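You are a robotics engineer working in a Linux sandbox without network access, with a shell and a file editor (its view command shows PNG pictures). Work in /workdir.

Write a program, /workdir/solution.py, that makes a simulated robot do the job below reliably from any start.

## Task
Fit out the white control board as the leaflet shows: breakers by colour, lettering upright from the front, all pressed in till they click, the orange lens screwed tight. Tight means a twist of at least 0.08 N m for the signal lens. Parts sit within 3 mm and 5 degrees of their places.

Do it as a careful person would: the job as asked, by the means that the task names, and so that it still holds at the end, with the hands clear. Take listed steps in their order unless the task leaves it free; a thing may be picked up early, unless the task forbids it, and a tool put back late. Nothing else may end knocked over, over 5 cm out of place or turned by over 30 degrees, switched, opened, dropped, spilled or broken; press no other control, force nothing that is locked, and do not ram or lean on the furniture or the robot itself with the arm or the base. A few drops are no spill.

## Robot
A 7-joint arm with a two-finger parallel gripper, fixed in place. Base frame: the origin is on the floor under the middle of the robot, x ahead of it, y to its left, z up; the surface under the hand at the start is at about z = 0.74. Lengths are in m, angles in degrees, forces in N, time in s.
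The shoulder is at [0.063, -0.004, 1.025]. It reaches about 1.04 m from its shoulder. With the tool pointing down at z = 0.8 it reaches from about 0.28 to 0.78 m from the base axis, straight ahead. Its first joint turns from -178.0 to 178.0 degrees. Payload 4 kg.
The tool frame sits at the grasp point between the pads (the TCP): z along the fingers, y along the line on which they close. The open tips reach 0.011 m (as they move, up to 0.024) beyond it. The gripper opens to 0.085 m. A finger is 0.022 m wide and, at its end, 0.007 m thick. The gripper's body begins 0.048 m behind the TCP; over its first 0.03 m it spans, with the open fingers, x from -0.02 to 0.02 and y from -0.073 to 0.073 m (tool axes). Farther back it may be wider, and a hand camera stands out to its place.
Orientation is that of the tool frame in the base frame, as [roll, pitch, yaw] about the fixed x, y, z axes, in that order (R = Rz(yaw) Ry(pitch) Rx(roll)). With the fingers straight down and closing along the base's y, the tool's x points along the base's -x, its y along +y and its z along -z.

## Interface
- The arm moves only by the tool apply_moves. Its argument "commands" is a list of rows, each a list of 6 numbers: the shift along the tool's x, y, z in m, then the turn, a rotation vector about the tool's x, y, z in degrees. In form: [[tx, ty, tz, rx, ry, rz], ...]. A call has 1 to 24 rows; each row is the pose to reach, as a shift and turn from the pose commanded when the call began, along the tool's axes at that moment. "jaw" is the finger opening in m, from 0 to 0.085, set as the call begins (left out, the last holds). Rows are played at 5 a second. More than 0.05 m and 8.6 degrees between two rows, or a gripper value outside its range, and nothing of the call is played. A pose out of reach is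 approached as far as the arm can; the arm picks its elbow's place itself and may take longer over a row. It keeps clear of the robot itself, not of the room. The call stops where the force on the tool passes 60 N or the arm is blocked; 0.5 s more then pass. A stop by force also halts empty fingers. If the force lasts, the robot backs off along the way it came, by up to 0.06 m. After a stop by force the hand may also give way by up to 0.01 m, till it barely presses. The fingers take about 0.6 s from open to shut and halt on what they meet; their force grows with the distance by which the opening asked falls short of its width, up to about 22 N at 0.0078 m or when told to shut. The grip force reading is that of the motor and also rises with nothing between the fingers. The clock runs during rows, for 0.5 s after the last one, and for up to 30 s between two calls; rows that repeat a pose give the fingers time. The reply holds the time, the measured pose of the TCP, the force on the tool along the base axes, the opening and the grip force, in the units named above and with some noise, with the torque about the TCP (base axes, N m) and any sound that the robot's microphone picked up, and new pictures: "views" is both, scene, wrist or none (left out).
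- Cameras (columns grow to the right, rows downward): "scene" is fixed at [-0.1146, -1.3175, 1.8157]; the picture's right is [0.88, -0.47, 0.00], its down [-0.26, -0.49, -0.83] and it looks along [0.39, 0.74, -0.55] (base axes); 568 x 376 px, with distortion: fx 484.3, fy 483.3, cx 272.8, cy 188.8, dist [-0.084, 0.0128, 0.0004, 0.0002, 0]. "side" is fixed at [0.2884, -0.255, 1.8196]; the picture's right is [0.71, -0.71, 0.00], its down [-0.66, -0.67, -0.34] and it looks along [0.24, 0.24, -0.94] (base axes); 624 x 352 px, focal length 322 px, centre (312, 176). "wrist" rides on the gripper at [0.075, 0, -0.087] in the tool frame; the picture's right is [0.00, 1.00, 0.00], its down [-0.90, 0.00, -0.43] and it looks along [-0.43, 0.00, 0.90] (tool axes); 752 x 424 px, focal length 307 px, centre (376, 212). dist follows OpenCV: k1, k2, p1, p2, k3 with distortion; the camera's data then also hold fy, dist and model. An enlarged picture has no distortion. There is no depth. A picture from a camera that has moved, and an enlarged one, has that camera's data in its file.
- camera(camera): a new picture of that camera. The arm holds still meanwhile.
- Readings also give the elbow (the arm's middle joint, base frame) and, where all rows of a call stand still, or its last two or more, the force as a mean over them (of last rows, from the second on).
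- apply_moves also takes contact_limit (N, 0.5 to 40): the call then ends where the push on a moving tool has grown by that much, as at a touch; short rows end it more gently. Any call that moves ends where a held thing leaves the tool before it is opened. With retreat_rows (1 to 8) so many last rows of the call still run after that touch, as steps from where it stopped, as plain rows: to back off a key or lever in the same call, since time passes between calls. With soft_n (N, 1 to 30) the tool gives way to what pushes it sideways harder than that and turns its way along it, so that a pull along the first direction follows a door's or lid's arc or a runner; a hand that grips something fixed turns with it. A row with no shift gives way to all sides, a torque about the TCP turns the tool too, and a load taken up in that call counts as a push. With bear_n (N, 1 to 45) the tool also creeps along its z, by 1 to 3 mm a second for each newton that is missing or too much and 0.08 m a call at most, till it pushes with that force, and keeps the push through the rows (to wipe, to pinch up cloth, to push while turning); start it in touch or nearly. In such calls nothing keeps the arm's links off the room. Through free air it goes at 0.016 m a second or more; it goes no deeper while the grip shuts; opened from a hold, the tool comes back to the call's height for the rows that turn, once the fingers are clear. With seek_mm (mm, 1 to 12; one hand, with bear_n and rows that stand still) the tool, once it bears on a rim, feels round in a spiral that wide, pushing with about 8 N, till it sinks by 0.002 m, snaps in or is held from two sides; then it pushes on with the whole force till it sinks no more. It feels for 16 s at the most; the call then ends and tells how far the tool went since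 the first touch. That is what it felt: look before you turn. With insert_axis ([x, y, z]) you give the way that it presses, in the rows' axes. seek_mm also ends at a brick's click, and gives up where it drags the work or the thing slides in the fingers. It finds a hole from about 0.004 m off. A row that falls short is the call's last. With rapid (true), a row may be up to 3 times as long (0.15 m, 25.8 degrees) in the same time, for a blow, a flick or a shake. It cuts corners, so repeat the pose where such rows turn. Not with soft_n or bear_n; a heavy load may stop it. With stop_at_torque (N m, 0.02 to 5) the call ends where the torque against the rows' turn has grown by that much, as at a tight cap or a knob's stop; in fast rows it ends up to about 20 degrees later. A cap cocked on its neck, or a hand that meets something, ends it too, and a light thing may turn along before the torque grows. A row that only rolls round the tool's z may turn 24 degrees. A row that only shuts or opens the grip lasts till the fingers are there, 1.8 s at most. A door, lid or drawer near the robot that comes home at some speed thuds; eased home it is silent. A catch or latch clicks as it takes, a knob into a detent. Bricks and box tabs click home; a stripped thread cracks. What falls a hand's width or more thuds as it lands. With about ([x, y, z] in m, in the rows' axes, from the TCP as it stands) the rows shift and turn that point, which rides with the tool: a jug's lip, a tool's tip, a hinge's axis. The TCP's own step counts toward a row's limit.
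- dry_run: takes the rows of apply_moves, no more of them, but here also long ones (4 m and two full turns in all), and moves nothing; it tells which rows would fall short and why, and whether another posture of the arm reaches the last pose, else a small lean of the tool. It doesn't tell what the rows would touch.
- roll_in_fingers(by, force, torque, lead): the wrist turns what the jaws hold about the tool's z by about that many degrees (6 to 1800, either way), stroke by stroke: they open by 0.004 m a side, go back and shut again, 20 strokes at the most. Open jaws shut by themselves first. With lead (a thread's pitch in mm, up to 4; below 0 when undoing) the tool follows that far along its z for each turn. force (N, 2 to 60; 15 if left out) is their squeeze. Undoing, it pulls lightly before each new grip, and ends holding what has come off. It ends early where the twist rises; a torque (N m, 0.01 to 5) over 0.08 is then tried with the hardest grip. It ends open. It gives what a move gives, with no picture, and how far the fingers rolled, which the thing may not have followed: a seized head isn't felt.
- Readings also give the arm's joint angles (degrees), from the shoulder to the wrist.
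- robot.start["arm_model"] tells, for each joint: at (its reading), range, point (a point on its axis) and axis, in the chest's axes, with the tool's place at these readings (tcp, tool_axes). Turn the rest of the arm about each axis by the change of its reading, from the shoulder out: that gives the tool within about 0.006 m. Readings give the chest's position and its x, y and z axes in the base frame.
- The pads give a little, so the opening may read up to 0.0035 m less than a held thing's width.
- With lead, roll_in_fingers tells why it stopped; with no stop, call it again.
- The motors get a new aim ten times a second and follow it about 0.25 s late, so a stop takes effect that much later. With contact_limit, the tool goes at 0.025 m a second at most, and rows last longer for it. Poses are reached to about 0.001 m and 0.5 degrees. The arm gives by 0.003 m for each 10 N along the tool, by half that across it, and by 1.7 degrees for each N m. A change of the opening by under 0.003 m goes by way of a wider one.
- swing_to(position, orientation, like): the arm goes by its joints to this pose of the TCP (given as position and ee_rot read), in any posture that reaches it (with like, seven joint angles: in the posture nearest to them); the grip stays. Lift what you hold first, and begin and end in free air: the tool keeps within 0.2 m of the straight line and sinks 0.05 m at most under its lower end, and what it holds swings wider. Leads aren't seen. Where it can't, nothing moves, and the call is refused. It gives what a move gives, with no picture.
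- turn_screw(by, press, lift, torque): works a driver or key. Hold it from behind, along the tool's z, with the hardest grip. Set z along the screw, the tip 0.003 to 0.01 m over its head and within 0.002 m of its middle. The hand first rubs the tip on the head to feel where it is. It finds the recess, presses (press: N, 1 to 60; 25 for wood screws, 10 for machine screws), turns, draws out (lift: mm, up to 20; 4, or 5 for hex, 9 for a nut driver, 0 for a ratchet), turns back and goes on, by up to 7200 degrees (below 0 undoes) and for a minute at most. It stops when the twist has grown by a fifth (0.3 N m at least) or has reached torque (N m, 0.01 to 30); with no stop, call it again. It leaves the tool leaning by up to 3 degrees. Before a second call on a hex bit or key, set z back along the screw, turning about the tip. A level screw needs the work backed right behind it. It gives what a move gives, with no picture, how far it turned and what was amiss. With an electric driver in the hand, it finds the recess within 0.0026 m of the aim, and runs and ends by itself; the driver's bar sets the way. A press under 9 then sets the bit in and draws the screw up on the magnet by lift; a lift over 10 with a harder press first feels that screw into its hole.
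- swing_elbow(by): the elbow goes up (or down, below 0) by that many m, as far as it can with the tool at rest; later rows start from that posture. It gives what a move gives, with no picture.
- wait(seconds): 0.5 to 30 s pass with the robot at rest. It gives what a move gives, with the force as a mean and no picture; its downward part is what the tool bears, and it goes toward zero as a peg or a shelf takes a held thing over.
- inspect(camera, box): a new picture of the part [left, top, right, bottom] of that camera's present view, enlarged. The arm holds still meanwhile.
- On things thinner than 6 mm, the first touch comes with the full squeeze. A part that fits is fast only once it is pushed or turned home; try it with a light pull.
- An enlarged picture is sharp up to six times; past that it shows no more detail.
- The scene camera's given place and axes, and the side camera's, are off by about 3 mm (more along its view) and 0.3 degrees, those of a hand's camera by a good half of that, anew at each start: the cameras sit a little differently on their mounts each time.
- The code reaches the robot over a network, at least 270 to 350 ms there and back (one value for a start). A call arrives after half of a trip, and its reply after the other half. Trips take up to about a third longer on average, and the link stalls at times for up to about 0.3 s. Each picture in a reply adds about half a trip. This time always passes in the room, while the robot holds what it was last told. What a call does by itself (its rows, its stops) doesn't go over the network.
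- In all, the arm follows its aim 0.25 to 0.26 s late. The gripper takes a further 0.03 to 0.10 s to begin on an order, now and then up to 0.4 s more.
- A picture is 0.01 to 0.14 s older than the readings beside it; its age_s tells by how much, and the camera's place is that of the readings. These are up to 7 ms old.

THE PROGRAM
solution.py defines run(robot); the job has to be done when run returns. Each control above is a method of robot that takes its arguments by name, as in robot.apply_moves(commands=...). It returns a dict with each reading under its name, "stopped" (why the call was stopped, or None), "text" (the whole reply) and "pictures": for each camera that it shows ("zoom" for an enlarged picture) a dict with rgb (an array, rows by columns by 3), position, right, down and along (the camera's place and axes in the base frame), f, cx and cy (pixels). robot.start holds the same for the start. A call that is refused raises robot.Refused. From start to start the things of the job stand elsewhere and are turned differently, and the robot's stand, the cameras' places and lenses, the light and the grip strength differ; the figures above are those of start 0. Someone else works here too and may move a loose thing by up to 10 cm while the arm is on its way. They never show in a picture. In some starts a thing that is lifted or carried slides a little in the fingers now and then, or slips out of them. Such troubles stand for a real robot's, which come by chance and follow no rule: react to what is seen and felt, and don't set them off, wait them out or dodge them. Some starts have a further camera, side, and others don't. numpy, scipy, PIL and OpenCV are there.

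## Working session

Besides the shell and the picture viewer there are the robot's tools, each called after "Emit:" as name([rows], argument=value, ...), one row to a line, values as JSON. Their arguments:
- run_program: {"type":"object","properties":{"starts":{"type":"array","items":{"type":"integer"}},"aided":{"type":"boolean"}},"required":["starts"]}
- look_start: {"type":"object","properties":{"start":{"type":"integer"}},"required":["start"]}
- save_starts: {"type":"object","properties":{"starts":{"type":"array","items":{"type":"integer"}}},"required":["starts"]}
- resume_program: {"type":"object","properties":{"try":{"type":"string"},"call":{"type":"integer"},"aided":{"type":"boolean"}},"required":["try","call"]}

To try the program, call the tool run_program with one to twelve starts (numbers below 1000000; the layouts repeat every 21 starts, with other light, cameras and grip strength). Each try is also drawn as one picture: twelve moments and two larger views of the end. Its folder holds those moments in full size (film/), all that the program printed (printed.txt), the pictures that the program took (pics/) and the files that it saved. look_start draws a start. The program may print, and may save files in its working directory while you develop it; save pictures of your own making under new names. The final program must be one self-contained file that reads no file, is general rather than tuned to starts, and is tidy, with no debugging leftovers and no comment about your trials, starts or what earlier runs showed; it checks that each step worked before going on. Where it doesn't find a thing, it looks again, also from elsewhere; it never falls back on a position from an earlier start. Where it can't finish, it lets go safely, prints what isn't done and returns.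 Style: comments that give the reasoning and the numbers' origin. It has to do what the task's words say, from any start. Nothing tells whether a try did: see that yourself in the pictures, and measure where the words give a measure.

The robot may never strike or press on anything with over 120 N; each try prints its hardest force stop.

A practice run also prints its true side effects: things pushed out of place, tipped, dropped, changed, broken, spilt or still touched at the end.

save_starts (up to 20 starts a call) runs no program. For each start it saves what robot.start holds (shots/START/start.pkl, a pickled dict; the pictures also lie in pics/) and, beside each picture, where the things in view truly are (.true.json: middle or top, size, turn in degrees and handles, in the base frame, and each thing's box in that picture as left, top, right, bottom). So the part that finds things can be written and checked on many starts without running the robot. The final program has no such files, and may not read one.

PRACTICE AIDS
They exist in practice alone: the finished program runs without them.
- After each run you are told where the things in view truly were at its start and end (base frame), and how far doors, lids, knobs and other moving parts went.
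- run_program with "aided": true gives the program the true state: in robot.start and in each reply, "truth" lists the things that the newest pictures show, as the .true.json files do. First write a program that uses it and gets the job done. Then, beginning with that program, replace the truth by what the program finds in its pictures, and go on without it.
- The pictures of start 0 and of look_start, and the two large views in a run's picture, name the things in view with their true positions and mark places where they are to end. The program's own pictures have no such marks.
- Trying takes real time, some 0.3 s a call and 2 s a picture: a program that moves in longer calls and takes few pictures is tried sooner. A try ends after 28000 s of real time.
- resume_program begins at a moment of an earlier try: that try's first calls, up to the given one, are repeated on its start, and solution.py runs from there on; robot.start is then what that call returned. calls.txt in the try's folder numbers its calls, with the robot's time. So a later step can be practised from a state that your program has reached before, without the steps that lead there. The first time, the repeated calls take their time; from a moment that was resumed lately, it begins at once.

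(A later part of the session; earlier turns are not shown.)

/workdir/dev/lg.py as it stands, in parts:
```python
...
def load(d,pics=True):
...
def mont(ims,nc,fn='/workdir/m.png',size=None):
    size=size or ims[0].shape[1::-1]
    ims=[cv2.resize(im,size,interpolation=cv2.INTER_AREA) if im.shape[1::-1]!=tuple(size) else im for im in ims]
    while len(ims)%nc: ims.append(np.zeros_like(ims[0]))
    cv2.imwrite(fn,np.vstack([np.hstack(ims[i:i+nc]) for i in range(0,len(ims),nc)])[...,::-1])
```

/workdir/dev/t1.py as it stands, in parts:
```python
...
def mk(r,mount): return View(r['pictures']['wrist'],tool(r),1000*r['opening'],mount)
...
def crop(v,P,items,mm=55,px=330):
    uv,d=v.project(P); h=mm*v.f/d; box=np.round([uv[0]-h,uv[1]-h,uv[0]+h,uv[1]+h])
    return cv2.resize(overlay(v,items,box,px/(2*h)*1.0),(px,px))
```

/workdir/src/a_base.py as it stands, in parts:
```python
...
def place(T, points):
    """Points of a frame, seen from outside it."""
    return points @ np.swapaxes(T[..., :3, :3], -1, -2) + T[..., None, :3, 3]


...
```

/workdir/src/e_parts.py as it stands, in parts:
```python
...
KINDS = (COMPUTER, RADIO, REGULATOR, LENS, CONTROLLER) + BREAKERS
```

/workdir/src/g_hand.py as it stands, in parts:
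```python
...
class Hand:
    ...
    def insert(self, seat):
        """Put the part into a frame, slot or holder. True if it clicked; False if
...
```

```bash
cd /workdir && cat src/f_plan.py; cat dev/t1.py dev/lg.py
```

```text
# ---------------------------------------------------------------- planning

# Room beside the part for each finger: when picking, in tight spots, letting go.
WIDE_GAP, NARROW_GAP, RELEASE_GAP = 7.0, 3.0, 3.5
# From this far back along the fingers, the camera looks straight at the part.
STAND_OFF = 90.0


class Grips:
    """Ways to hold a part: the tool's pose in the part's frame, the width
    between the pads, and a cost that grows as the hold gets less sure."""

    def __init__(self, poses, widths, costs):
        self.poses = np.reshape(poses, (-1, 4, 4))
        self.widths, self.costs = np.ravel(widths), np.ravel(costs)


def face_points(model, axis):
    """The flat of a side face in 2 mm cells; on the lens, a strip up its wall."""
    half, middle = ((6, 0, 12), (0, 0, -6)) if model.is_round else (model.half - 1, np.zeros(3))
    lines = [[0.0] if i == axis else np.arange(1 - half[i], half[i], 2) for i in range(3)]
    return np.array(list(itertools.product(*lines))) + middle


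def all_grips(model):
    """Across every pair of faces that fits the jaws, from every side in steps of
    7.5 degrees, at every offset and depth that leaves enough on the pads."""
    poses, widths, costs = [], [], []
    step = 3 if model.half.max() < 20 else 7
    offsets, depths = np.meshgrid(step * np.arange(-4, 5), np.arange(7.0, 28, 2))
    offsets, depths = offsets.ravel(), depths.ravel()
    for axis, sign in itertools.product((1,) if model.is_round else range(3), (1, -1)):
        width, y = 2 * model.half[axis], sign * np.eye(3)[axis]
        if width > 85 - 2 * WIDE_GAP or (sign < 0 and axis < 2 and len(model.twins) > 1):
            continue
        # Boxes are steered best by their long sides; breakers by their ends,
        # which also keeps the fingers away from their neighbours.
        awkward = 0.0 if axis == (0 if model in BREAKERS else 1) else 1.0
        face = face_points(model, axis)
        for z in about(y, np.arange(0, 360, 7.5)) @ (EX if axis == 2 else -EZ):
            x = np.cross(y, z)
            across, along = face @ x, face @ z
            tips = along.min() - 2 + depths
            on_pad = (np.abs(across - offsets[:, None]) < 11) & (along < tips[:, None])
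            area = 4.0 * on_pad.sum(1)
            lever = length(on_pad @ face[:, :2] * 4 / np.maximum(area, 1)[:, None])
            good = area >= 48
            tcp = np.outer(offsets, x) + np.outer(tips - finger_tip(width), z)
            poses.append(pose(np.c_[x, y, z], tcp[good]))
            widths += [width] * good.sum()
            costs += list(250 / area[good] + lever[good] / 12 + np.abs(offsets[good]) / 20 + awkward)
    return Grips(np.vstack(poses), widths, costs)


GRIPS = {model: all_grips(model) for model in KINDS}


def rolled(tools, widths, part, angle):
    """Tools turned so that one finger rises, about the lower edge of the part
    under the other. That brings the wrist nearer when the jaws point at the robot."""
    y = unit(tools[:, :3, 1] * [1, 1, 0])
    edge = part - np.sign(angle) * y * widths[:, None] / 2
    return turned(tools, about(np.cross(y, EZ), angle), edge)


class Site:
    """A pose of a part, where it lies (no seat) or where it is to go, with the
    tool's pose and a cost for every grip and twin. Collisions, being slow to work
    out, are added to the cost only for grips that are in the running.
    With slack, a part already in the hand may use up the margins."""

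    def __init__(self, model, T, grips, obstacles, seat=None, slack=0.0):
        self.grips, self.picking, self.slack = grips, seat is None, slack
        self.obstacles = obstacles.near(T[:3, 3], 330)
        self.tools = (T @ model.twins)[:, None] @ grips.poses
        self.costs = np.full(self.tools.shape[:2], np.inf)
        self.gaps = np.full(self.costs.shape, WIDE_GAP if self.picking else RELEASE_GAP)
        self.checked = np.zeros(len(grips.poses), bool)
        foot = np.r_[T[:2, 3], (model.cloud @ T[2, :3]).min() + T[2, 3]]
        rise = self.tools[..., 2, :]
        tips = rise[..., 3] + finger_tip(grips.widths) * rise[..., 2] - 11 * np.abs(rise[..., 0])
        # Leaning by more than 62 degrees, the wrist would lie on the bench.
        twin, grip = np.nonzero((rise[..., 2] < -0.47) & (np.abs(rise[..., 1]) < 0.75)
                                & (tips > foot[2] + (seat.rim - seat.foot if seat else 0) + 1 - slack))
        # Lean and roll do most harm where a part has to be threaded into something.
        easy = self.picking or seat.kind == 'bench'
        most_roll = 12 if easy else 9 if seat.kind == 'frame' else 0
        for angle in [0] + [side * size for size in (3, 5, 7, 9, 12) if size <= most_roll for side in (1, -1)]:
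            tools = self.tools[twin, grip]
            if angle:
                tools = rolled(tools, grips.widths[grip], foot, angle)
            stretch = np.maximum(length(wrist_of(tools)), length(wrist_of(shifted(tools, 20 * EZ))))
            good = stretch <= REACH + 3 * slack
            good[good] = reachable(tools[good], 3 * slack)
            done, tools = (twin[good], grip[good]), tools[good]
            bend, roll = wrist_joints(tools)
            self.tools[done] = tools
            self.costs[done] = ((angle_between(tools[:, :3, 2], -EZ) / (40 if easy else 24)) ** 2
                                + (2 + abs(angle) / 3) * (angle != 0) * (1 if easy else 2)
                                + np.abs(roll) / 400 + np.maximum(np.abs(roll) - 135, 0) / 30
                                + np.maximum(bend - 95, 0) / 13 + np.maximum(stretch[good] - 705, 0) / 20)
            # A degree of roll gains 5.4 mm at the most.
            left = ~good & (stretch > REACH) & (stretch < REACH + 5.4 * (most_roll + abs(angle)))
            twin, grip = twin[left], grip[left]
            if not len(twin):
                break

    def crowding(self, tools, width, gap):
        """The cost of how near the hand comes to things, on its way in and out too."""
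        hand = finger_boxes(width) + hand_boxes(width + 2 * gap)
        room = self.obstacles.clearance(hand, tools)
        way = [shifted(tools, up * EZ) for up in (15, 35, 60)]
        if self.picking:
            way += [tools @ pose(p=-back * EZ) for back in (20, 50, STAND_OFF)]
        for passing in way:
            free = room > 1 - self.slack
            room[free] = np.minimum(room[free], self.obstacles.clearance(hand, within_reach(passing[free])))
        return np.where(room > 1 - self.slack, 2.5 * np.maximum(1 - room / 6, 0) ** 2, np.inf)

    def check(self, indices):
        wanted = np.zeros_like(self.checked)
        wanted[indices] = True
        wanted &= ~self.checked
        self.checked |= wanted
        for width in np.unique(self.grips.widths[wanted]):
            these = np.nonzero(np.isfinite(self.costs) & wanted & (self.grips.widths == width))
            cost = self.crowding(self.tools[these], width, WIDE_GAP if self.picking else RELEASE_GAP)
            if self.picking:
                tight = np.nonzero(cost > 1.5)[0]
                narrow = self.crowding(self.tools[these][tight], width, NARROW_GAP) + 1.5
                better = tight[narrow < cost[tight]]
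                self.gaps[these[0][better], these[1][better]] = NARROW_GAP
                cost[tight] = np.minimum(cost[tight], narrow)
            self.costs[these] += cost


class Move:
    """The cheapest grip that serves both at the start and at the end. Its cost
    is infinite if there is none under the limit."""

    def __init__(self, part, seat, start, end, limit=np.inf):
        self.part, self.seat = part, seat
        while True:
            totals = start.grips.costs + start.costs.min(0) + end.costs.min(0)
            totals[totals >= limit] = np.inf
            order = np.argsort(totals)[:120]
            best, self.cost = order[0], totals[order[0]]
            if not self or (start.checked[best] and end.checked[best]):
                break
            for site in (start, end):
                site.check(order[np.isfinite(totals[order])])
        self.own_cost = self.cost
        twin = start.costs[:, best].argmin()
        self.tool, self.grip = start.tools[twin, best], start.grips.poses[best]
        self.width = start.grips.widths[best]
        self.opening = self.width + 2 * start.gaps[twin, best]

    def __bool__(self):
        return bool(np.isfinite(self.cost))


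class Planner:
    """Chooses the next move: straight to the seat where that is easy, else by way
    of a stop to change the grip, else a neighbour out of the way."""

    # A plain move costs about 2, and one that costs under 9 is still easy.
    PLAIN, EASY, REGRIP = 2.0, 9.0, 2.5

    def __init__(self, world):
        self.world = world

    def lying(self, part, *ignored):
        return Site(part.model, part.pose, GRIPS[part.model], self.world.obstacles(part, *ignored))

    def arriving(self, seat, *ignored, grips=None, slack=0.0):
        return Site(seat.model, self.world.board @ seat.pose, grips or GRIPS[seat.model],
                    self.world.obstacles(*ignored), seat, slack)

    def touching(self, model, T, *but, gap=1.0):
        """The loose parts that a part in that pose would come so near to."""
        return [other for other in self.world.loose() if other not in but
                and other.boxes().clearance(model.boxes, T[None], gap)[0] < gap]

    def carried(self, part):
        """The parts that lean or lie on this one: they touch it, and are more
        askew or well above it."""
        def askew(T):
            return np.degrees(np.arccos(min(np.abs(T[2, :3]).max(), 1)))

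        return [other for other in self.touching(part.model, part.pose, part, gap=2.5)
                if askew(other.pose) > max(askew(part.pose), 20) and other.model in BREAKERS
                or other.centre[2] > part.centre[2] + 15 and askew(other.pose) > 5]

    def free_holders(self, model, near, *but):
        seats = holder_seats(model) if model in BREAKERS else []
        poses = [self.world.board @ seat.pose for seat in seats]
        return [(seat, length(T[:3, 3] - near) / 400) for seat, T in zip(seats, poses)
                if not self.touching(model, T, *but, gap=4)]

    def stops(self, model, near, *but):
        """Free places to set a part down in, as (seat, cost), the cheapest first:
        empty holders, the wood beside the plate, the table in front of it."""
        spots = np.array([(x, side * y, WOOD_TOP) for x in (10, 50, 90, 130)
                          for y in (240, 290, 340) for side in (1, -1)]
                         + [(x, y, TABLE_TOP) for x in (-170, -210) for y in range(-300, 301, 100)])
        points = place(self.world.board, spots)
        others = sum((part.boxes() for part in self.world.parts if part not in but), Boxes())
        marks = np.r_[others.corners().reshape(-1, 3), others.poses[:, :3, 3]]
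        room = length((points[:, None] - marks)[..., :2]).min(1, initial=999)
        costs = np.maximum(70 - room, 0) / 15 + length(points - near) / 400
        costs[(room < length(model.half[:2]) + 15) | (length(points[:, :2]) < 380)] = np.inf
        found = self.free_holders(model, near, *but)
        for index in np.argsort(costs)[:3]:
            x, y, z = spots[index]
            for side in SIDES[:(2 if model.is_round else 4) if len(model.twins) > 1 else None]:
                upright, level = side[2, 2] > 0.5, abs(side[2, 2]) > 0.5
                # Tall ways to stand are shaky, a breaker's blade most of all; the lens rolls.
                shaky = 1.5 * max(np.ptp(model.cloud @ side[2]) / (2 * model.half.min()) - 1.3, 0)
                shaky += 9 * (model in BREAKERS and upright) + 6 * (model.is_round and not upright)
                found += [(Seat('bench', model, x, y, z, z, about(EZ, yaw) @ side), costs[index] + shaky)
                          for yaw in range(0, 360 // len(model.twins) if level else 360, 30)]
        return sorted((entry for entry in found if np.isfinite(entry[1])), key=lambda entry: entry[1])

    def by_a_stop(self, part, start, ends, limit):
        """The first leg of the cheapest way by a stop to one of the ends, which
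        are (site, further cost). It bears the cost of the whole way."""
        best = None
        for stop, cost in self.stops(part.model, part.centre, part):
            cost += self.REGRIP
            if cost + 2 * self.PLAIN > limit:
                break
            first = Move(part, stop, start, self.arriving(stop, part), limit - cost - self.PLAIN)
            if first:
                first.cost += cost
                again = self.lying(Part(part.model, self.world.board @ stop.pose, []), part)
                first.cost += min(Move(part, stop, again, end, limit - first.cost - more).cost + more
                                  for end, more in ends)
                if first:
                    best, limit = first, first.cost
        return best

    def way(self, part, seat):
        """The best first move that gets this part on its way to the seat, or None."""
        start, end = self.lying(part), self.arriving(seat, part)
        direct = Move(part, seat, start, end)
        # Each stop that the part has made raises the bar for another.
        limit = direct.cost - 3 * part.stops
        if limit < self.EASY:
            return direct
        if not Move(part, seat, start, start):
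            return None
        move = self.by_a_stop(part, start, [(end, 0.0)], limit) or direct
        if not move:
            # Between its neighbours a breaker goes in only from above, so one
            # that lies badly is first turned round and then stood in a holder.
            holders = sorted(self.free_holders(part.model, part.centre, part), key=lambda entry: entry[1])
            ends = [(self.arriving(holder, part), cost) for holder, cost in holders[::3]]
            move = ends and self.by_a_stop(part, start, ends, np.inf)
        return move

    def aside(self, part):
        """The cheapest move that takes a part to a free place, or None."""
        start, best, limit = self.lying(part), None, np.inf
        if not Move(part, None, start, start):
            return None
        for stop, cost in self.stops(part.model, part.centre):
            # A breaker left lying would have to be stood up later.
            cost += 6 * (part.model in BREAKERS and stop.kind == 'bench')
            move = cost + self.PLAIN < limit and Move(part, stop, start, self.arriving(stop, part), limit - cost)
            if move:
                best, limit = move, move.cost + cost
        return best

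    def adjust(self, move):
        """The same move with the newest poses, by the best grip near the one
        planned. It fails if that has become much worse."""
        part = move.part
        start = self.lying(part)
        finite = np.isfinite(start.costs)
        away = inverse(move.tool) @ start.tools[finite]
        turn_away = np.degrees(np.arccos(np.clip((np.trace(away[:, :3, :3], axis1=1, axis2=2) - 1) / 2, -1, 1)))
        start.costs[finite] += np.where((length(away[:, :3, 3]) < 20) & (turn_away < 16), 0, np.inf)
        return Move(part, move.seat, start, self.arriving(move.seat, part), move.own_cost + 3)

    def next_move(self, seat):
        parts = [part for part in self.world.loose() if part.model is seat.model]
        home = self.world.board @ seat.pose
        blockers = self.touching(seat.model, home)
        if not blockers:
            # Parts that stand straight and clear of others go first.
            parts.sort(key=lambda part: (part.stops == 0, round(1 - part.pose[2, 2], 2)
                                         + length(part.centre - home[:3, 3]) / 1000))
            for part in parts:
                move = not self.carried(part) and self.way(part, seat)
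                if move:
                    return move
            blockers = [other for part in parts for other in self.carried(part)]
            for gap, (model, T) in itertools.product((12, 45), [(p.model, p.pose) for p in parts] + [(seat.model, home)]):
                blockers += self.touching(model, T, *parts, *blockers, gap=gap)
        for other in blockers:
            move = self.way(other, seat) if other in parts else self.aside(other)
            if move:
                return move
        for part in parts if not self.touching(seat.model, home) else ():
            move = self.way(part, seat)
            if move:
                return move
        raise Trouble('no grip reaches it')
import sys,time,glob; sys.path.insert(0,'/workdir/dev')
from lg import *
for f in sorted(glob.glob('/workdir/src/[a-h]_*.py')): exec(open(f).read())
def tool(r): return pose(Rotation.from_euler('xyz', r['ee_rot'], degrees=True).as_matrix(), 1000*np.array(r['position']))
def mk(r,mount): return View(r['pictures']['wrist'],tool(r),1000*r['opening'],mount)
def calib(L,show=True):
    r=L[0][2]; p=r['pictures']['wrist']; mount=pose(p=camera_axes(p).T@(1000*(p['position']-r['position'])))
    t=time.time(); hv=mk(marked(L,'high')[0][1],mount); sc,board=spot_board(hv); b0=board; t1=time.time()
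    V=[hv]+[mk(r,mount) for _,r in marked(L,'survey')]
    tint=hv.settle(board,Boxes(),None)
    for v in V[1:]: v.settle(board,Boxes(),tint)
    board,mount,sh=calibrate(V,board,mount)
    B=[kw[1:] for n,kw,r in L if n=='mark' and kw[0]=='B'][0]
    if show: print('%.2f'%sc,b0[:2,3]-B,board[:3,3]-[*B,759],'%.2f'%turn_vector(board[:3,:3])[2],(inverse(V[1].tool)@V[1].pose)[:3,3],turn_vector(mount[:3,:3]),'%.2f'%sh,'%.1f %.1f'%(t1-t,time.time()-t1))
    return V,board,mount,tint
if __name__=='__main__':
    for s in range(21,40): print(s,end=' '); calib(load(s))
def overlay(v,items,box=None,k=3,reach=None):
    box=(0,0,*v.size) if box is None else box
    box=[int(b) for b in box]; pad=cv2.copyMakeBorder(v.rgb,300,300,300,300,0)
    im=cv2.resize(pad[box[1]+300:box[3]+300,box[0]+300:box[2]+300],None,fx=k,fy=k,interpolation=cv2.INTER_CUBIC)
    for pieces,T in items:
        P,N,C=outline(v,pieces,T,2.5); uv=v.project(place(T,P))[0]
        for p in ((uv+.5-box[:2])*k-.5): cv2.circle(im,tuple(np.round(p*8).astype(int)),8,(0,255,255),-1,cv2.LINE_AA,3)
    return im
from lay import layout
def short(n): return n.split()[0][0].upper() if 'breaker' in n else n.split()[-1][:3]
def errs(part,TR):
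    m=part.model; mid=place(part.pose,np.array([[0,0,-4. if m in BREAKERS else 2 if m is CONTROLLER else 0]]))[0]
    c=[t for t in TR if short(t['name'])==short(m.name)]
    if not c: return None,np.ones(3)*99,99,99
    t=min(c,key=lambda t:length(mid-np.array(t['centre'])*1e3))
    R=part.pose[:3,:3]; tilt=angle_between(R[:,2],EZ); x=R[:,1] if m in BREAKERS else R[:,0]
    dy=wrap(np.degrees(np.arctan2(x[1],x[0]))-t['yaw']); 
    if len(m.twins)>1: dy=wrap(2*dy)/2
    if m.is_round or t['tilt']>40: dy=0
    return t,mid-np.array(t['centre'])*1e3,dy,tilt-t['tilt']
def world_of(s,L=None):
    L=L or load(s); V,board,mount,tint=calib(L,False); leaf=find_leaflet(V,board)
    for v in V: v.settle(board,leaf,tint)
    return World(board,leaf),V,mount,tint,L
def model_of(t): return next(m for m in KINDS if short(m.name)==short(t['name']))
def truth_pose(t):
    m=model_of(t); c=np.array(t['centre'])*1e3
    if m in BREAKERS: return pose(about(EZ,t['yaw']+90),c+[0,0,4])
    return pose(about(EZ,t['yaw']),[c[0],c[1],t['foot_top_z'][0]*1e3-m.foot])
def closeviews(L,W,mount,tint):
    out=[]
    for (t,),r in marked(L,'close'):
        v=mk(r,mount); v.settle(W.board,W.leaflet,tint); out.append((t,v))
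    return out
def crop(v,P,items,mm=55,px=330):
    uv,d=v.project(P); h=mm*v.f/d; box=np.round([uv[0]-h,uv[1]-h,uv[0]+h,uv[1]+h])
    return cv2.resize(overlay(v,items,box,px/(2*h)*1.0),(px,px))
import pickle,cv2,numpy as np,glob
np.set_printoptions(precision=2,suppress=True,linewidth=160)
def load(d,pics=True):
    if not str(d).startswith('/'): d=sorted(glob.glob(f'/workdir/runs/*_start{d}'))[-1] if str(d).isdigit() else '/workdir/runs/'+d
    out=[]
    with open(d+'/log.pkl','rb') as f:
        while True:
            try: n,kw,r=pickle.load(f)
            except EOFError: break
            if pics and r.get('pictures'):
                for v in r['pictures'].values(): v['rgb']=cv2.imdecode(np.frombuffer(v['rgb'],np.uint8),1)
            out.append((n,kw,r))
    return out
def marked(L,name):
    return [(L[i][1][1:],next(x[2] for x in L[i+1:] if x[2].get('pictures'))) for i in range(len(L)) if L[i][0]=='mark' and L[i][1][0]==name]
def mont(ims,nc,fn='/workdir/m.png',size=None):
    size=size or ims[0].shape[1::-1]
    ims=[cv2.resize(im,size,interpolation=cv2.INTER_AREA) if im.shape[1::-1]!=tuple(size) else im for im in ims]
    while len(ims)%nc: ims.append(np.zeros_like(ims[0]))
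    cv2.imwrite(fn,np.vstack([np.hstack(ims[i:i+nc]) for i in range(0,len(ims),nc)])[...,::-1])
```

Emit:
run_program(starts=[42], aided=true)

```text
start 42: the program ran to its end; ended at 691 s after 241 calls; force stops 0; side effects: none; picture: runs/013_start42/film.png
truly, at the start (base frame, m): orange breaker middle [0.512, 0.245, 0.77], turned -90.0 degrees; green breaker middle [0.512, -0.265, 0.77], turned -90.0 degrees; yellow breaker middle [0.512, 0.365, 0.77], turned -90.0 degrees; orange breaker middle [0.512, -0.305, 0.77], turned -90.0 degrees; orange breaker middle [0.512, 0.325, 0.77], turned -90.0 degrees; yellow breaker middle [0.512, -0.345, 0.77], turned -90.0 degrees; green breaker middle [0.512, 0.285, 0.77], turned -90.0 degrees; orange breaker middle [0.512, -0.225, 0.77], turned -90.0 degrees; speed controller middle [0.58, 0.362, 0.763], turned 11.0 degrees; speed controller middle [0.613, 0.283, 0.763], turned -4.0 degrees; speed controller middle [0.665, -0.422, 0.758], turned -79.0 degrees; speed controller middle [0.758, -0.368, 0.763], turned 1.0 degrees; robot computer middle [0.683, 0.381, 0.763], turned -143.0 degrees; voltage regulator middle [0.474, -0.401, 0.757], turned 179.0 degrees; robot radio middle [0.748, -0.265, 0.761], turned -63.0 degrees; signal lens middle [0.665, -0.333, 0.77], turned 16.0 degrees
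truly, at the end (base frame, m): orange breaker middle [0.61, 0.049, 0.791], turned -90.0 degrees; green breaker middle [0.55, 0.014, 0.786], turned -90.0 degrees; yellow breaker middle [0.512, 0.365, 0.77], turned -90.0 degrees; orange breaker middle [0.55, -0.029, 0.791], turned -90.0 degrees; orange breaker middle [0.55, 0.049, 0.791], turned -90.0 degrees; yellow breaker middle [0.61, -0.005, 0.786], turned 80.0 degrees; green breaker middle [0.61, 0.023, 0.791], turned -90.0 degrees; orange breaker middle [0.61, -0.029, 0.791], turned -90.0 degrees; speed controller middle [0.546, 0.132, 0.772], turned 90.0 degrees; speed controller middle [0.612, 0.132, 0.772], turned 90.0 degrees; speed controller middle [0.546, -0.112, 0.772], turned -90.0 degrees; speed controller middle [0.612, -0.112, 0.772], turned -90.0 degrees; robot computer middle [0.706, 0.132, 0.772], turned -90.0 degrees; voltage regulator middle [0.706, 0.042, 0.77], turned -90.0 degrees; robot radio middle [0.706, -0.042, 0.77], turned -90.0 degrees; signal lens middle [0.706, -0.133, 0.79], turned -178.0 degrees
  it stopped 5.3 mm short; lifting it to measure again
  it stopped 7.0 mm short; lifting it to measure again
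  trouble: the picture does not show it in the fingers
  trouble: the picture does not show it in the fingers
  trouble: the picture does not show it in the fingers
  trouble: the picture does not show it in the fingers
  trouble: it did not click
  trouble: no grip reaches it
  trouble: no grip reaches it
  trouble: no grip reaches it
  trouble: no grip reaches it
  trouble: no grip reaches it
  trouble: it did not click
  trouble: no grip reaches it
  trouble: no grip reaches it
  trouble: no grip reaches it
  trouble: no grip reaches it
  trouble: no grip reaches it
  trouble: no grip reaches it
  trouble: no grip reaches it
  trouble: no grip reaches it
  trouble: no grip reaches it
  trouble: no grip reaches it
  trouble: no grip reaches it
  trouble: no grip reaches it
  trouble: no grip reaches it
  trouble: no grip reaches it
  trouble: no grip reaches it
  trouble: no grip reaches it
  trouble: no grip reaches it
  trouble: no grip reaches it
  trouble: no grip reaches it
Not done: green breaker for the slot at (-30, -13)
Not done: yellow breaker for the slot at (30, -13)
Not done: yellow breaker for the slot at (-30, 13)
calls 242 sim 690 real 676 cpu 62
```

```bash
cd /workdir && cat runs/013_start42/dev.txt | cut -c1-230
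```

```text
[8 28]     found computer [103.2 371.2   3.9] tilt 0 2
[8 28]     found radio [ 167.9 -275.4    1.9] tilt 0 2
[8 28]     found regulator [-106.1 -411.5   -2.7] tilt 30 2
[8 28]     found signal lens [  85.1 -343.3   10.5] tilt 0 3
[8 28]     found speed controller [ 33.1 273.    2.4] tilt 0 3
[8 28]     found speed controller [  0.1 352.4   2.1] tilt 0 3
[8 28]     found speed controller [ 178.  -378.4    1.9] tilt 0 2
[8 28]     found speed controller [  85.2 -431.5   -3.5] tilt 10 2
[8 28]     found orange breaker [-67.7 235.5  15.1] tilt 0 2
[8 28]     found orange breaker [-67.6 315.3  15.1] tilt 0 3
[8 28]     found orange breaker [ -67.9 -235.3   15. ] tilt 0 2
[8 28]     found orange breaker [ -68.  -315.3   15.1] tilt 0 3
[8 28]     found green breaker [-67.8 275.2  15.1] tilt 0 3
[8 28]     found green breaker [ -68.  -275.1   15.1] tilt 0 3
[8 28]     found yellow breaker [ -68.  -354.9   15.2] tilt 0 3
[8 28]     found yellow breaker [-67.6 355.3  15.1] tilt 0 3
[9 50]     refit computer True [ 0.1 -0.3  0.1  0.  -0.  -0.1] 3 [4.58, 0.78, 0.96, 0.0] at [103.4 371.    4. ] tilt 0
[9 50] computer for the frame at (126, 122)
[11 57]     picked cost 1.5 w 56/70 lean 8 open 56.1 miss [ 0.6 -0.8  0.5  0.  -0.2 -0.1] F [-0.2  0.1  0.1] j [ 27.  69. -16.  40.  15.  66.  -0.]
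[12 61]     hold kept 0.65 [ 0.2 -0.  -0.2  0.2  0.2  0.1] slid 0.70 [ 0.3 -0.  -0.3  0.4  0.2  0.1] used kept open 56.1
[13 65]     at [ 0.2  0.  -0.2] tilt 0.3 F [ 3.  -0.8  0.2] M [-0.03, -0.01, 0.02] ['snap'] stopped in row 13: the force on the tool lean 7
[16 72]     refit green breaker False [0. 0. 0. 0. 0. 0.] 3 [1.08, 0.67, 0.42, 0.0] at [ -68.  -275.1   15.1] tilt 0
[16 72]     refit regulator True [ 0.4  0.4  1.   0.2  0.3 -0.2] 3 [3.79, 0.8, 0.9, 0.0] at [-105.7 -411.    -1.7] tilt 30
[16 72] regulator for the frame at (126, 32)
[18 80]     picked cost 2.6 w 32/46 lean 30 open 31.8 miss [-0.3 -0.7 -0.3  0.   0.1 -0.1] F [-0.1 -0.1  0.4] j [-59.  74. -18.  35.  -2.  95.  49.]
[19 85]     hold kept 0.63 [ 0.2  0.   0.7  0.   0.7 -0.3] slid 0.61 [-0.2  0.   1.3 -0.1  0.6 -0.3] used kept open 31.8
[20 88]     at [ 0.2  0.1 -0.1] tilt 0.3 F [1.9 0.  0.8] M [0.17, -0.03, 0.03] ['snap'] stopped in row 12: the force on the tool lean 0
[23 96]     refit radio True [0.1 0.4 0.  0.1 0.  0.2] 3 [4.7, 0.89, 0.9, 0.25] at [ 168.  -275.     1.9] tilt 0
[23 96]     found green breaker [ -76.5 -272.2    9.4] tilt 78 1
[23 96] radio for the frame at (126, -52)
[25 104]     picked cost 2.6 w 44/58 lean 7 open 43.9 miss [ 1.6 -0.1 -0.2 -0.2  0.1  0.2] F [-0.1  0.1  0.3] j [-18.  72.   5.  30.   1.  73. -44.]
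[26 107]     hold kept 0.65 [ 0.2  0.1 -0.  -0.1 -0.1 -0.2] slid 0.65 [ 0.3  0.1 -0.1 -0.3 -0.2 -0.2] used kept open 43.9
[27 110]     at [ 0.2  0.3 -0.3] tilt 0.2 F [ 0.3 -0.7  1.1] M [0.07, 0.16, -0.07] ['snap'] stopped in row 12: the force on the tool lean 8
[30 117]     refit signal lens True [  -0.2    0.3    0.3    0.    -0.1 -115.5] 3 [3.6, 0.75, 0.96, 0.6] at [  85.  -342.9   10.8] tilt 0
[30 117] signal lens for the socket at (126, -143)
[32 124]     picked cost 2.1 w 32/46 lean 0 open 30.5 miss [ 0.9  1.  -2.1 -0.1  0.1  0. ] F [-0.1 -0.   0.5] j [-31.  68.  -7.  38.   7.  74.   9.]
[34 132]     hold kept 0.51 [ 0.1  0.1 -0.  -0.   0.5 -0. ] slid 0.47 [-0.1  0.1  0.2  0.1  2.2  0.1] used kept open 30.5
[35 136]     at [ 0.8 -0.4  3.5] tilt 0.3 F [ 0.1 -0.4  0.4] M [0.0, -0.04, 0.03] ['snap'] stopped in row 12: the force on the tool lean 0
[37 145]   turned 320.0 height 1.7 twist -0.01 [-2.1  0.4  3.7] None
[43 168]   turned 640.0 height 0.8 twist 0.02 [1.8 1.7 3. ] None
[48 184]   turned 720.0 height 1.1 twist -0.09 [-0.5  1.4  0. ] stopped in row 11: the torque grew by the amount asked; the commanded pose is now the measured one
[49 186]     twist 0.140 [-0.01, 0.0, 0.14] [-0.   0.5  0.2] ['snap']
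[50 187]     twist 0.320 [0.03, 0.06, 0.32] [ 0.  -0.2 -0.3] ['snap']
[53 195]     refit speed controller True [ 0.   0.  -0.1 -0.  -0.   0. ] 3 [4.34, 0.91, 0.85, 0.25] at [ 33.1 273.1   2.3] tilt 0
[53 195] speed controller for the frame at (32, 122)
[55 202]     picked cost 1.8 w 34/48 lean 0 open 34.0 miss [-2.7  0.4  1.5  0.2  0.1  0. ] F [ 0.2 -0.2  0.1] j [ 26.  56.  -2.  65.   2.  58. -32.]
[56 207]     hold kept 0.63 [-0.   0.1 -0.1 -0.  -0.2 -0. ] slid 0.61 [-0.   0.1 -0.2 -0.1 -0.2 -0. ] used kept open 34.0
[57 211]     at [ 0.4 -0.2 -0.1] tilt 0.1 F [ 0.9  0.6 -2.5] M [-0.14, -0.03, -0.02] ['snap'] stopped in row 12: the force on the tool lean 0
[61 219]     refit speed controller True [ 0.5  0.3  0.1 -0.  -0.  -0.1] 3 [3.41, 0.82, 0.9, 0.25] at [ 178.5 -378.     2. ] tilt 0
[61 219] speed controller for the frame at (32, -122)
[63 226]     picked cost 4.3 w 34/48 lean 22 open 34.2 miss [ 0.   0.8  0.4  0.1  0.1 -0.1] F [-0.1 -0.1  0.4] j [-30.  67.  10.  45. -28.  52.  48.]
[64 232]     hold kept 0.61 [ 0.1  0.   0.4 -0.1 -0.1  0. ] slid 0.61 [ 0.8  0.2 -0.8 -0.2  2.8  0.4] used kept open 34.2
[65 235]     at [-1.1 -1.   5.4] tilt 0.1 F [-1.1 -0.5 -0.5] M [0.0, 0.05, 0.03] [] stopped in row 10: the force on the tool lean 23
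[65 235]   it stopped 5.3 mm short; lifting it to measure again
[66 237]     hold kept 0.53 [-0.   0.   0.1 -0.1 -0.3  0.1] slid 0.60 [ 2.3 -0.4 -2.8  0.1  4.3 -0.4] used SLID open 34.2
[67 241]     at [ 0.4 -0.2  5.9] tilt 0.3 F [ 1.5 -0.6  0.7] M [0.0, -0.01, 0.06] [] stopped in row 11: the force on the tool lean 18
[68 250]     at [ 0.7 -1.2  2.8] tilt 3.3 F [ 0.5 -1.   6.9] M [0.06, -0.01, 0.02] ['snap'] stopped in row 3: it sank and bears agai lean 22
[72 260]     refit speed controller True [  0.   -0.2   0.2   0.   -0.  180. ] 3 [4.07, 0.88, 0.84, 0.25] at [  0.2 352.1   2.3] tilt 0
[72 260] speed controller for the frame at (-34, 122)
[74 268]     picked cost 1.8 w 34/48 lean 0 open 33.7 miss [-1.1  0.7 -0.3  0.2  0.1  0.1] F [-0.1  0.2  0.1] j [ 22.  62. -30.  60.  28.  64. -40.]
[75 272]     hold kept 0.64 [-0.2  0.  -0.   0.  -0.5 -0.1] slid 0.60 [-0.3 -0.   0.1  0.1 -0.7 -0. ] used kept open 33.7
[76 275]     at [ 0.3 -0.2 -0.4] tilt 0.0 F [ 1.9  2.7 -1.6] M [-0.33, 0.1, 0.12] ['snap'] stopped in row 12: the force on the tool lean 1
[80 286]     refit speed controller True [-0.   0.3  0.4 -0.1  0.3  0.1] 3 [2.71, 0.87, 0.85, 0.0] at [  85.2 -431.3   -3.1] tilt 10
[80 286] speed controller for the frame at (-34, -122)
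[82 293]     picked cost 3.6 w 34/48 lean 5 open 34.3 miss [ 0.3  0.1 -0.2  0.1 -0.2 -0. ] F [-0.3  0.1  0.2] j [-27.  74.  34.  28. -30.  78. -37.]
[83 297]     hold kept 0.50 [ 0.3 -0.   0.1 -0.1  0.3 -0.1] slid 0.48 [-0.1  0.1  0.6 -0.4 -0.6 -0.1] used kept open 34.3
[84 301]     at [ 0.2 -0.2 -0.5] tilt 0.3 F [0.5 0.5 0.1] M [0.01, 0.01, 0.01] ['snap'] stopped in row 13: the force on the tool lean 15
[88 309]     refit orange breaker True [ 0.1 -0.1 -0.1 -0.1  0.  -0.5] 3 [3.63, 0.88, 0.94, 0.45] at [-67.6 235.3  15. ] tilt 0
[88 309] orange breaker for the slot at (30, 39)
[90 317]     picked cost 1.8 w 10/24 lean 0 open 10.0 miss [ 1.7  0.6  0.9 -0.2  0.2 -0. ] F [ 0.1 -0.   0.3] j [ 21.  46. -12.  91.  13.  45. -39.]
[91 320]     hold kept 0.38 [-0.   0.  -0.2 -0.  -0.   0. ] slid 0.38 [ 1.2 -0.1 -1.5 -0.1 -3.4  0.1] used SLID open 10.0
[92 324]     at [ 0.9 -0.1  1.3] tilt 1.2 F [ 2.7 -0.4  1.3] M [0.03, 0.48, 0.02] ['snap'] stopped in row 13: the force on the tool lean 2
[95 329]     refit green breaker True [  8.6  -2.6   5.6  -0.8 -78.1   2. ] 2 [2.6, 0.71, 0.79, 0.45] at [ -67.9 -274.8   15. ] tilt 0
[95 329]     refit orange breaker True [0.  0.3 0.  0.2 0.  0.6] 3 [3.38, 0.73, 0.94, 0.45] at [ -67.9 -235.    15. ] tilt 0
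[95 329] orange breaker for the slot at (30, -39)
[97 337]     picked cost 1.8 w 10/24 lean 0 open 10.2 miss [0.2 0.5 0.9 0.1 0.1 0.1] F [0.1 0.2 0. ] j [-34.  44. -12.  93.  12.  44.  17.]
[98 340]     hold kept 0.29 [ 0.2  0.   0.   0.   0.1 -0. ] slid 0.40 [ 1.5  0.  -1.2  0.2 -3.9 -0.2] used SLID open 10.2
[99 344]     at [ 0.1 -0.3  2.1] tilt 0.1 F [1.4 1.8 0.1] M [0.06, -0.06, 0.03] [] stopped in row 13: the force on the tool lean 4
[100 347]     at [ 0.8 -0.3  1.4] tilt 0.7 F [3.9 2.2 0.4] M [0.0, 0.37, 0.01] ['snap'] stopped in row 9: the force on the tool  lean 3
[103 352]     refit orange breaker True [ 0.1 -0.2 -0.  -0.   0.  -0.2] 3 [3.6, 0.92, 0.95, 0.45] at [-67.5 315.2  15.1] tilt 0
[103 352] orange breaker for the slot at (-30, 39)
[105 360]     picked cost 1.8 w 10/24 lean 0 open 10.0 miss [-0.8  0.7  0.5 -0.   0.1 -0. ] F [0.1 0.1 0.1] j [ 30.  49. -10.  81.  10.  50. -43.]
[106 363]     hold kept 0.38 [-0.  -0.  -0.1  0.   0.  -0. ] slid 0.46 [ 0.8 -0.1 -1.2  0.1 -2.8 -0.1] used SLID open 10.0
[107 367]     at [ 0.5 -0.   1.1] tilt 0.9 F [ 3.7 -1.   0.5] M [-0.02, 0.35, 0.06] ['snap'] stopped in row 13: the force on the tool lean 2
[110 372]     refit orange breaker True [ 0.1  0.1  0.  -0.  -0.   0.2] 3 [3.38, 0.77, 0.91, 0.45] at [ -67.9 -315.2   15.1] tilt 0
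[110 372] orange breaker for the slot at (-30, -39)
[112 379]     picked cost 1.8 w 10/24 lean 0 open 10.1 miss [-1.1 -0.9 -0.2 -0.3 -0.2  0.3] F [-0.3 -2.   0.2] j [-40.  48. -10.  84.  10.  49.  26.]
[113 383]     hold kept 0.25 [-0.2 -0.  -0.1 -0.  -0.1 -0. ] slid 0.41 [ 0.8 -0.1 -1.8 -0.  -3.3 -0.1] used SLID open 10.1
[114 386]     at [1.2 0.8 7. ] tilt 0.2 F [-0.2 -0.8  0.4] M [-0.02, 0.0, -0.02] [] stopped in row 11: the force on the tool lean 3
[114 386]   it stopped 7.0 mm short; lifting it to measure again
[115 388]     hold kept 0.39 [-0.  -0.  -0.1  0.  -0.   0. ] slid 0.48 [ 0.7 -0.  -0.9 -0.2 -1.3  0.3] used SLID open 10.1
[116 392]     at [0.4 0.4 2.8] tilt 0.0 F [-1.   0.6  0.6] M [0.0, 0.0, 0.01] [] stopped in row 13: the force on the tool lean 5
[117 394]     at [0.5 0.4 2.8] tilt 0.1 F [-0.7 -1.6  0.7] M [-0.05, 0.08, 0.02] [] stopped in row 7: the force on the tool  lean 5
[122 404]   pressed True 0.8328890630904198
[123 408]     refit green breaker True [ 0.1  0.  -0.1 -0.1 -0.   0.1] 3 [3.07, 0.71, 0.85, 0.45] at [-67.7 275.3  15.1] tilt 0
[123 408] green breaker for the slot at (30, 13)
[125 415]     picked cost 2.0 w 30/44 lean 0 open 29.9 miss [-1.5  0.2 -0.3 -0.   0.2 -0. ] F [ 0.   0.1 -0.2] j [ 15.  51. -30.  86.  30.  51.  35.]
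[126 418]     hold kept 0.36 [-0.1 -0.1 -0.  -0.2 -0.2  0.2] slid 0.37 [-1.1  0.   1.3 -0.4  1.   0.2] used kept open 29.9
[127 422]     at [ 0.1  0.1 -0.3] tilt 0.2 F [ 3.  -1.7  0.4] M [-0.09, -0.14, -0.04] ['snap'] stopped in row 14: the force on the tool lean 0
[131 432]     refit green breaker True [ 0.1  0.1  0.1 -0.1  0.1  0.1] 3 [2.86, 0.76, 0.8, 0.45] at [ -67.8 -274.8   15.1] tilt 0
[131 432] green breaker for the slot at (-30, -13)
[133 440]     picked cost 2.0 w 30/44 lean 0 open 30.4 miss [-0.5  0.3 -1.   0.2  0.1  0.1] F [ 0.  -0.1 -0. ] j [-15.  47.  26.  90. -26.  49. -38.]
[134 444]   trouble: the picture does not show it in the fingers
[136 452]     at [-0.9 -0.  -0.4] tilt 0.1 F [ 0.4 -0.1  0.5] M [0.02, 0.03, -0.04] ['snap'] stopped in row 11: the force on the tool lean 0
[139 456]     refit green breaker True [-0.8 -0.1 -0.  -0.   0.  -0.1] 1 [3.37, 0.8, 0.91, 0.25] at [-170.8   -0.     2. ] tilt 0
[139 456] green breaker for the slot at (-30, -13)
[141 463]     picked cost 1.8 w 30/44 lean 0 open 30.2 miss [-0.2 -0.5 -0.3 -0.1  0.1 -0. ] F [-0.   0.1  0.1] j [  4.  33.   3. 125.  -5.  22.   3.]
[142 468]   trouble: the picture does not show it in the fingers
[144 476]     at [0.5 1.7 0.3] tilt 0.1 F [-0.5  0.3  0.2] M [-0.01, -0.01, 0.02] ['snap'] stopped in row 12: the force on the tool lean 0
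[147 480]     refit green breaker True [ 0.3  1.6 -0.2 -0.1 -0.7 -0.2] 1 [2.84, 0.71, 0.82, 0.0] at [-169.7    1.6    1.8] tilt 1
[147 480] green breaker for the slot at (-30, -13)
[149 488]     picked cost 1.8 w 30/44 lean 1 open 29.9 miss [-0.  -0.1  1.  -0.2 -0.2 -0.1] F [-0.1  0.1  0.1] j [  4.  33.   3. 125.  -4.  21.   2.]
[150 492]   trouble: the picture does not show it in the fingers
[152 500]     at [ 0.5 -0.1 -0.3] tilt 0.2 F [-0.1 -0.5  0.5] M [0.04, 0.02, -0.02] ['snap'] stopped in row 12: the force on the tool lean 0
[155 505]     refit green breaker True [ 0.5  0.3 -0.  -0.  -0.  -0.2] 1 [3.3, 0.76, 0.89, 0.25] at [-169.5    0.3    2. ] tilt 0
[155 505] green breaker for the slot at (-30, -13)
[157 512]     picked cost 1.8 w 30/44 lean 0 open 30.1 miss [-1.  -0.1  1.2  0.  -0.1 -0.1] F [ 0.4 -0.   0.1] j [  3.  33.   3. 125.  -4.  22.   2.]
[158 517]   trouble: the picture does not show it in the fingers
[160 525]     at [ 0.4 -1.7  0.1] tilt 0.1 F [ 0.1 -0.7 -0.4] M [0.01, -0.03, 0.03] ['snap'] stopped in row 11: the force on the tool lean 0
[163 530]     refit green breaker True [-0.5 -1.8 -0.  -0.   0.  -0.2] 1 [3.28, 0.75, 0.89, 0.25] at [-170.5   -1.8    2. ] tilt 0
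[163 530] green breaker for the slot at (-30, -13)
[165 537]     picked cost 1.8 w 30/44 lean 0 open 30.1 miss [-1.3  0.6 -1.4 -0.1  0.  -0. ] F [-0.2  0.3  0.1] j [  3.  33.   2. 125.  -3.  22.   2.]
[166 541]     hold kept 0.06 [ 0.  0.  0. -0.  0.  0.] slid 0.32 [  2.1  -0.1   3.5   0.1 -19.7   0.1] used SLID open 30.1
[167 544]     hold kept 0.50 [ 0.1  0.1  0.2  0.1 -0.3 -0.1] slid 0.66 [-1.9  0.1  3.9  0.1 -1.5  0.2] used SLID open 30.1
[168 548]     at [-0.2 -0.1  0.1] tilt 0.1 F [ 0.2 -0.1  1.5] M [0.03, 0.01, 0.01] [] stopped in row 13: the force on the tool lean 21
[169 550]     at [ 0.2 -0.1  0.1] tilt 0.1 F [-0.4 -0.2  1.5] M [-0.02, 0.04, -0.01] [] stopped in row 7: the force on the tool  lean 21
[174 562]   pressed False -16.06722002588606
[174 562]   trouble: it did not click
[177 568]     refit green breaker True [   0.5   24.8  -14.8   -1.9 -110.1 -138.1] 1 [4.0, 0.63, 0.92, 0.0] at [-29.5  11.8  20.7] tilt 77
[177 568]   trouble: no grip reaches it
[179 573]   trouble: no grip reaches it
[181 577]   trouble: no grip reaches it
[183 582]   trouble: no grip reaches it
[185 586]   trouble: no grip reaches it
[188 594]     refit yellow breaker True [ 0.1  0.1  0.1 -0.2 -0.  -0.2] 3 [3.38, 0.74, 0.87, 0.45] at [ -68.  -354.8   15.3] tilt 0
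[188 594] yellow breaker for the slot at (30, -13)
[190 601]     picked cost 2.0 w 30/44 lean 0 open 30.0 miss [-2.4 -1.1 -0.4 -0.3  0.3 -0. ] F [-0.2 -0.3 -0.1] j [-24.  51.  23.  79. -22.  54. -37.]
[191 605]     hold kept 0.15 [ 0.1  0.   0.1 -0.  -0.1  0.1] slid 0.57 [ -7.    0.2  16.4   0.1 -13.8   0.3] used SLID open 30.0
[192 608]     hold kept 0.58 [ 0.   0.1  0.   0.1 -0.   0. ] slid 0.73 [ 2.4 -0.3 -3.4 -0.1 -1.5  0. ] used SLID open 30.0
[193 612]     at [ 1.  -1.1 -6.5] tilt 0.2 F [ 0.9 -1.1  0.5] M [-0.05, -0.01, -0.02] []  lean 15
[194 614]     at [ 1.6 -0.4 -6.8] tilt 0.3 F [-1.1  0.9  1.3] M [0.02, -0.01, -0.01] [] stopped in row 7: the force on the tool  lean 16
[199 626]   pressed False -15.36700990032034
[199 626]   trouble: it did not click
[202 632]     refit yellow breaker True [   0.9    7.2  -18.5   10.8 -122.  -122. ] 1 [4.1, 0.67, 0.97, 0.25] at [30.9 -5.8 17. ] tilt 90
[202 632]   trouble: no grip reaches it
[204 636]   trouble: no grip reaches it
[206 638]   trouble: no grip reaches it
[208 641]   trouble: no grip reaches it
[210 643]   trouble: no grip reaches it
[212 647]   trouble: no grip reaches it
[214 650]   trouble: no grip reaches it
[216 652]   trouble: no grip reaches it
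[218 655]   trouble: no grip reaches it
[220 657]   trouble: no grip reaches it
[222 660]   trouble: no grip reaches it
[224 663]   trouble: no grip reaches it
[226 666]   trouble: no grip reaches it
[228 669]   trouble: no grip reaches it
[230 672]   trouble: no grip reaches it
[232 675]   trouble: no grip reaches it
[234 678]   trouble: no grip reaches it
[236 681]   trouble: no grip reaches it
[238 684]   trouble: no grip reaches it
[241 690] Not done: green breaker for the slot at (-30, -13)
[241 690] Not done: yellow breaker for the slot at (30, -13)
[241 690] Not done: yellow breaker for the slot at (-30, 13)
```

View /workdir/runs/013_start42/film.png

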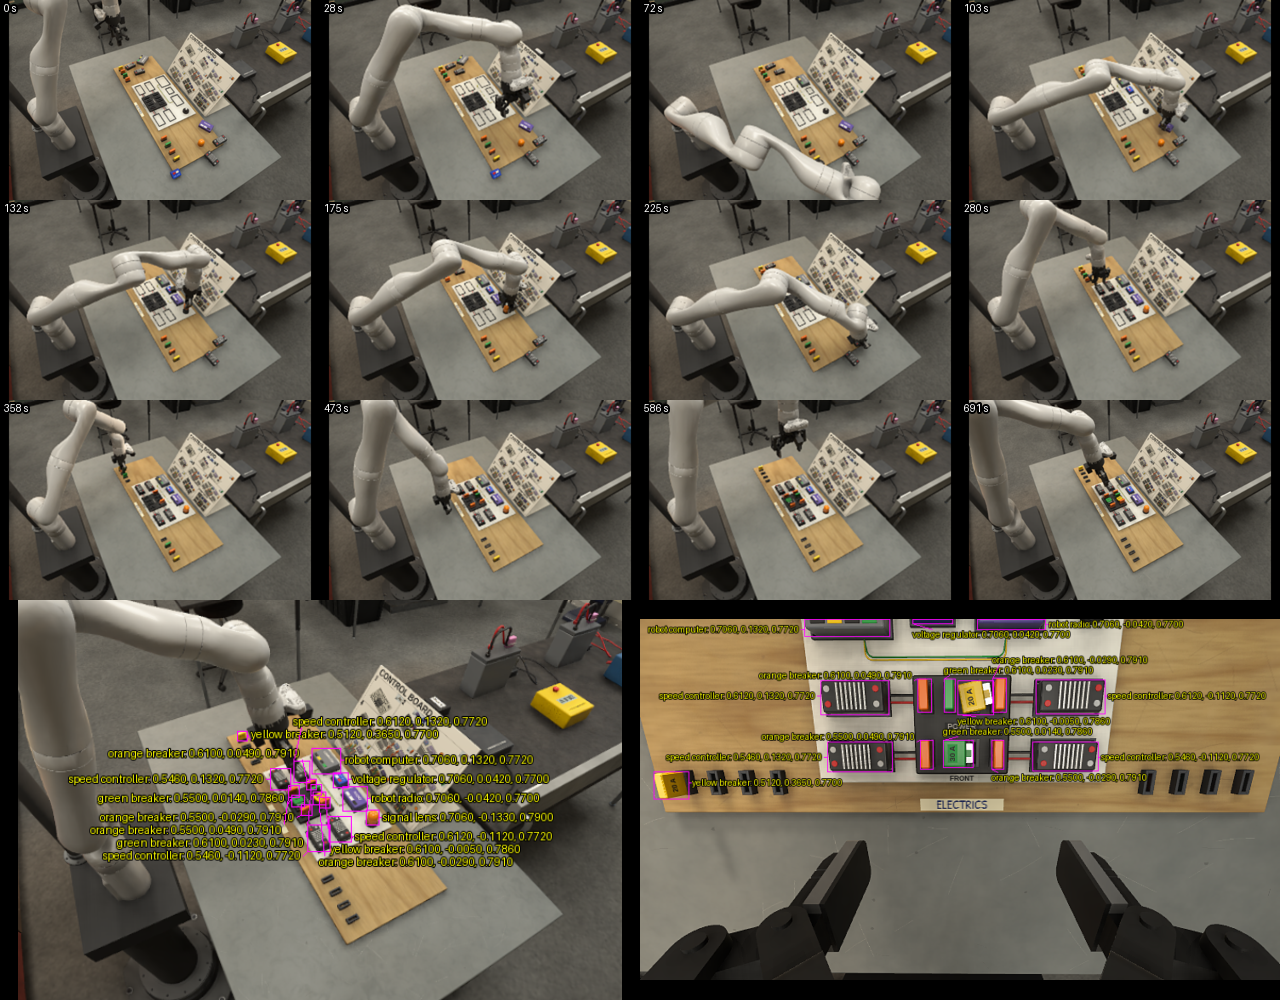

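```bash
cd /workdir && cat > dev/hv.py <<'E'
"""usage: hv.py run call call ... : crops around TCP of the pictures of these calls, with hold overlays"""
import sys; sys.path.insert(0,'/workdir/dev')
from t1 import *
def calls(L):
    out=[]
    for n,kw,r in L:
        if n=='mark': out[-1][3].append(kw)
        else: out.append((n,kw,r,[]))
    return out
if __name__=='__main__':
    C=calls(load(sys.argv[1])); ims=[]
    hm=[m for c in C for m in c[3] if m[0]=='hold'][0]; mount=hm[4]
    for a in sys.argv[2:]:
        n,kw,r,ms=C[int(a)]; v=mk(r,mount); items=[]
        for m in ms:
            if m[0]=='hold': items.append((KINDS[m[1]].pieces,m[2]))
        P=place(v.tool,np.array([[0,0,22.]]))[0]
        im=crop(v,P,items,45,420); cv2.putText(im,a,(5,20),0,.7,(255,255,0),2); ims.append(im)
    mont(ims,min(3,len(ims)))
E
python dev/hv.py 42 91 98 113 126 134 142 166 167 191
```

```text
(no output)
```

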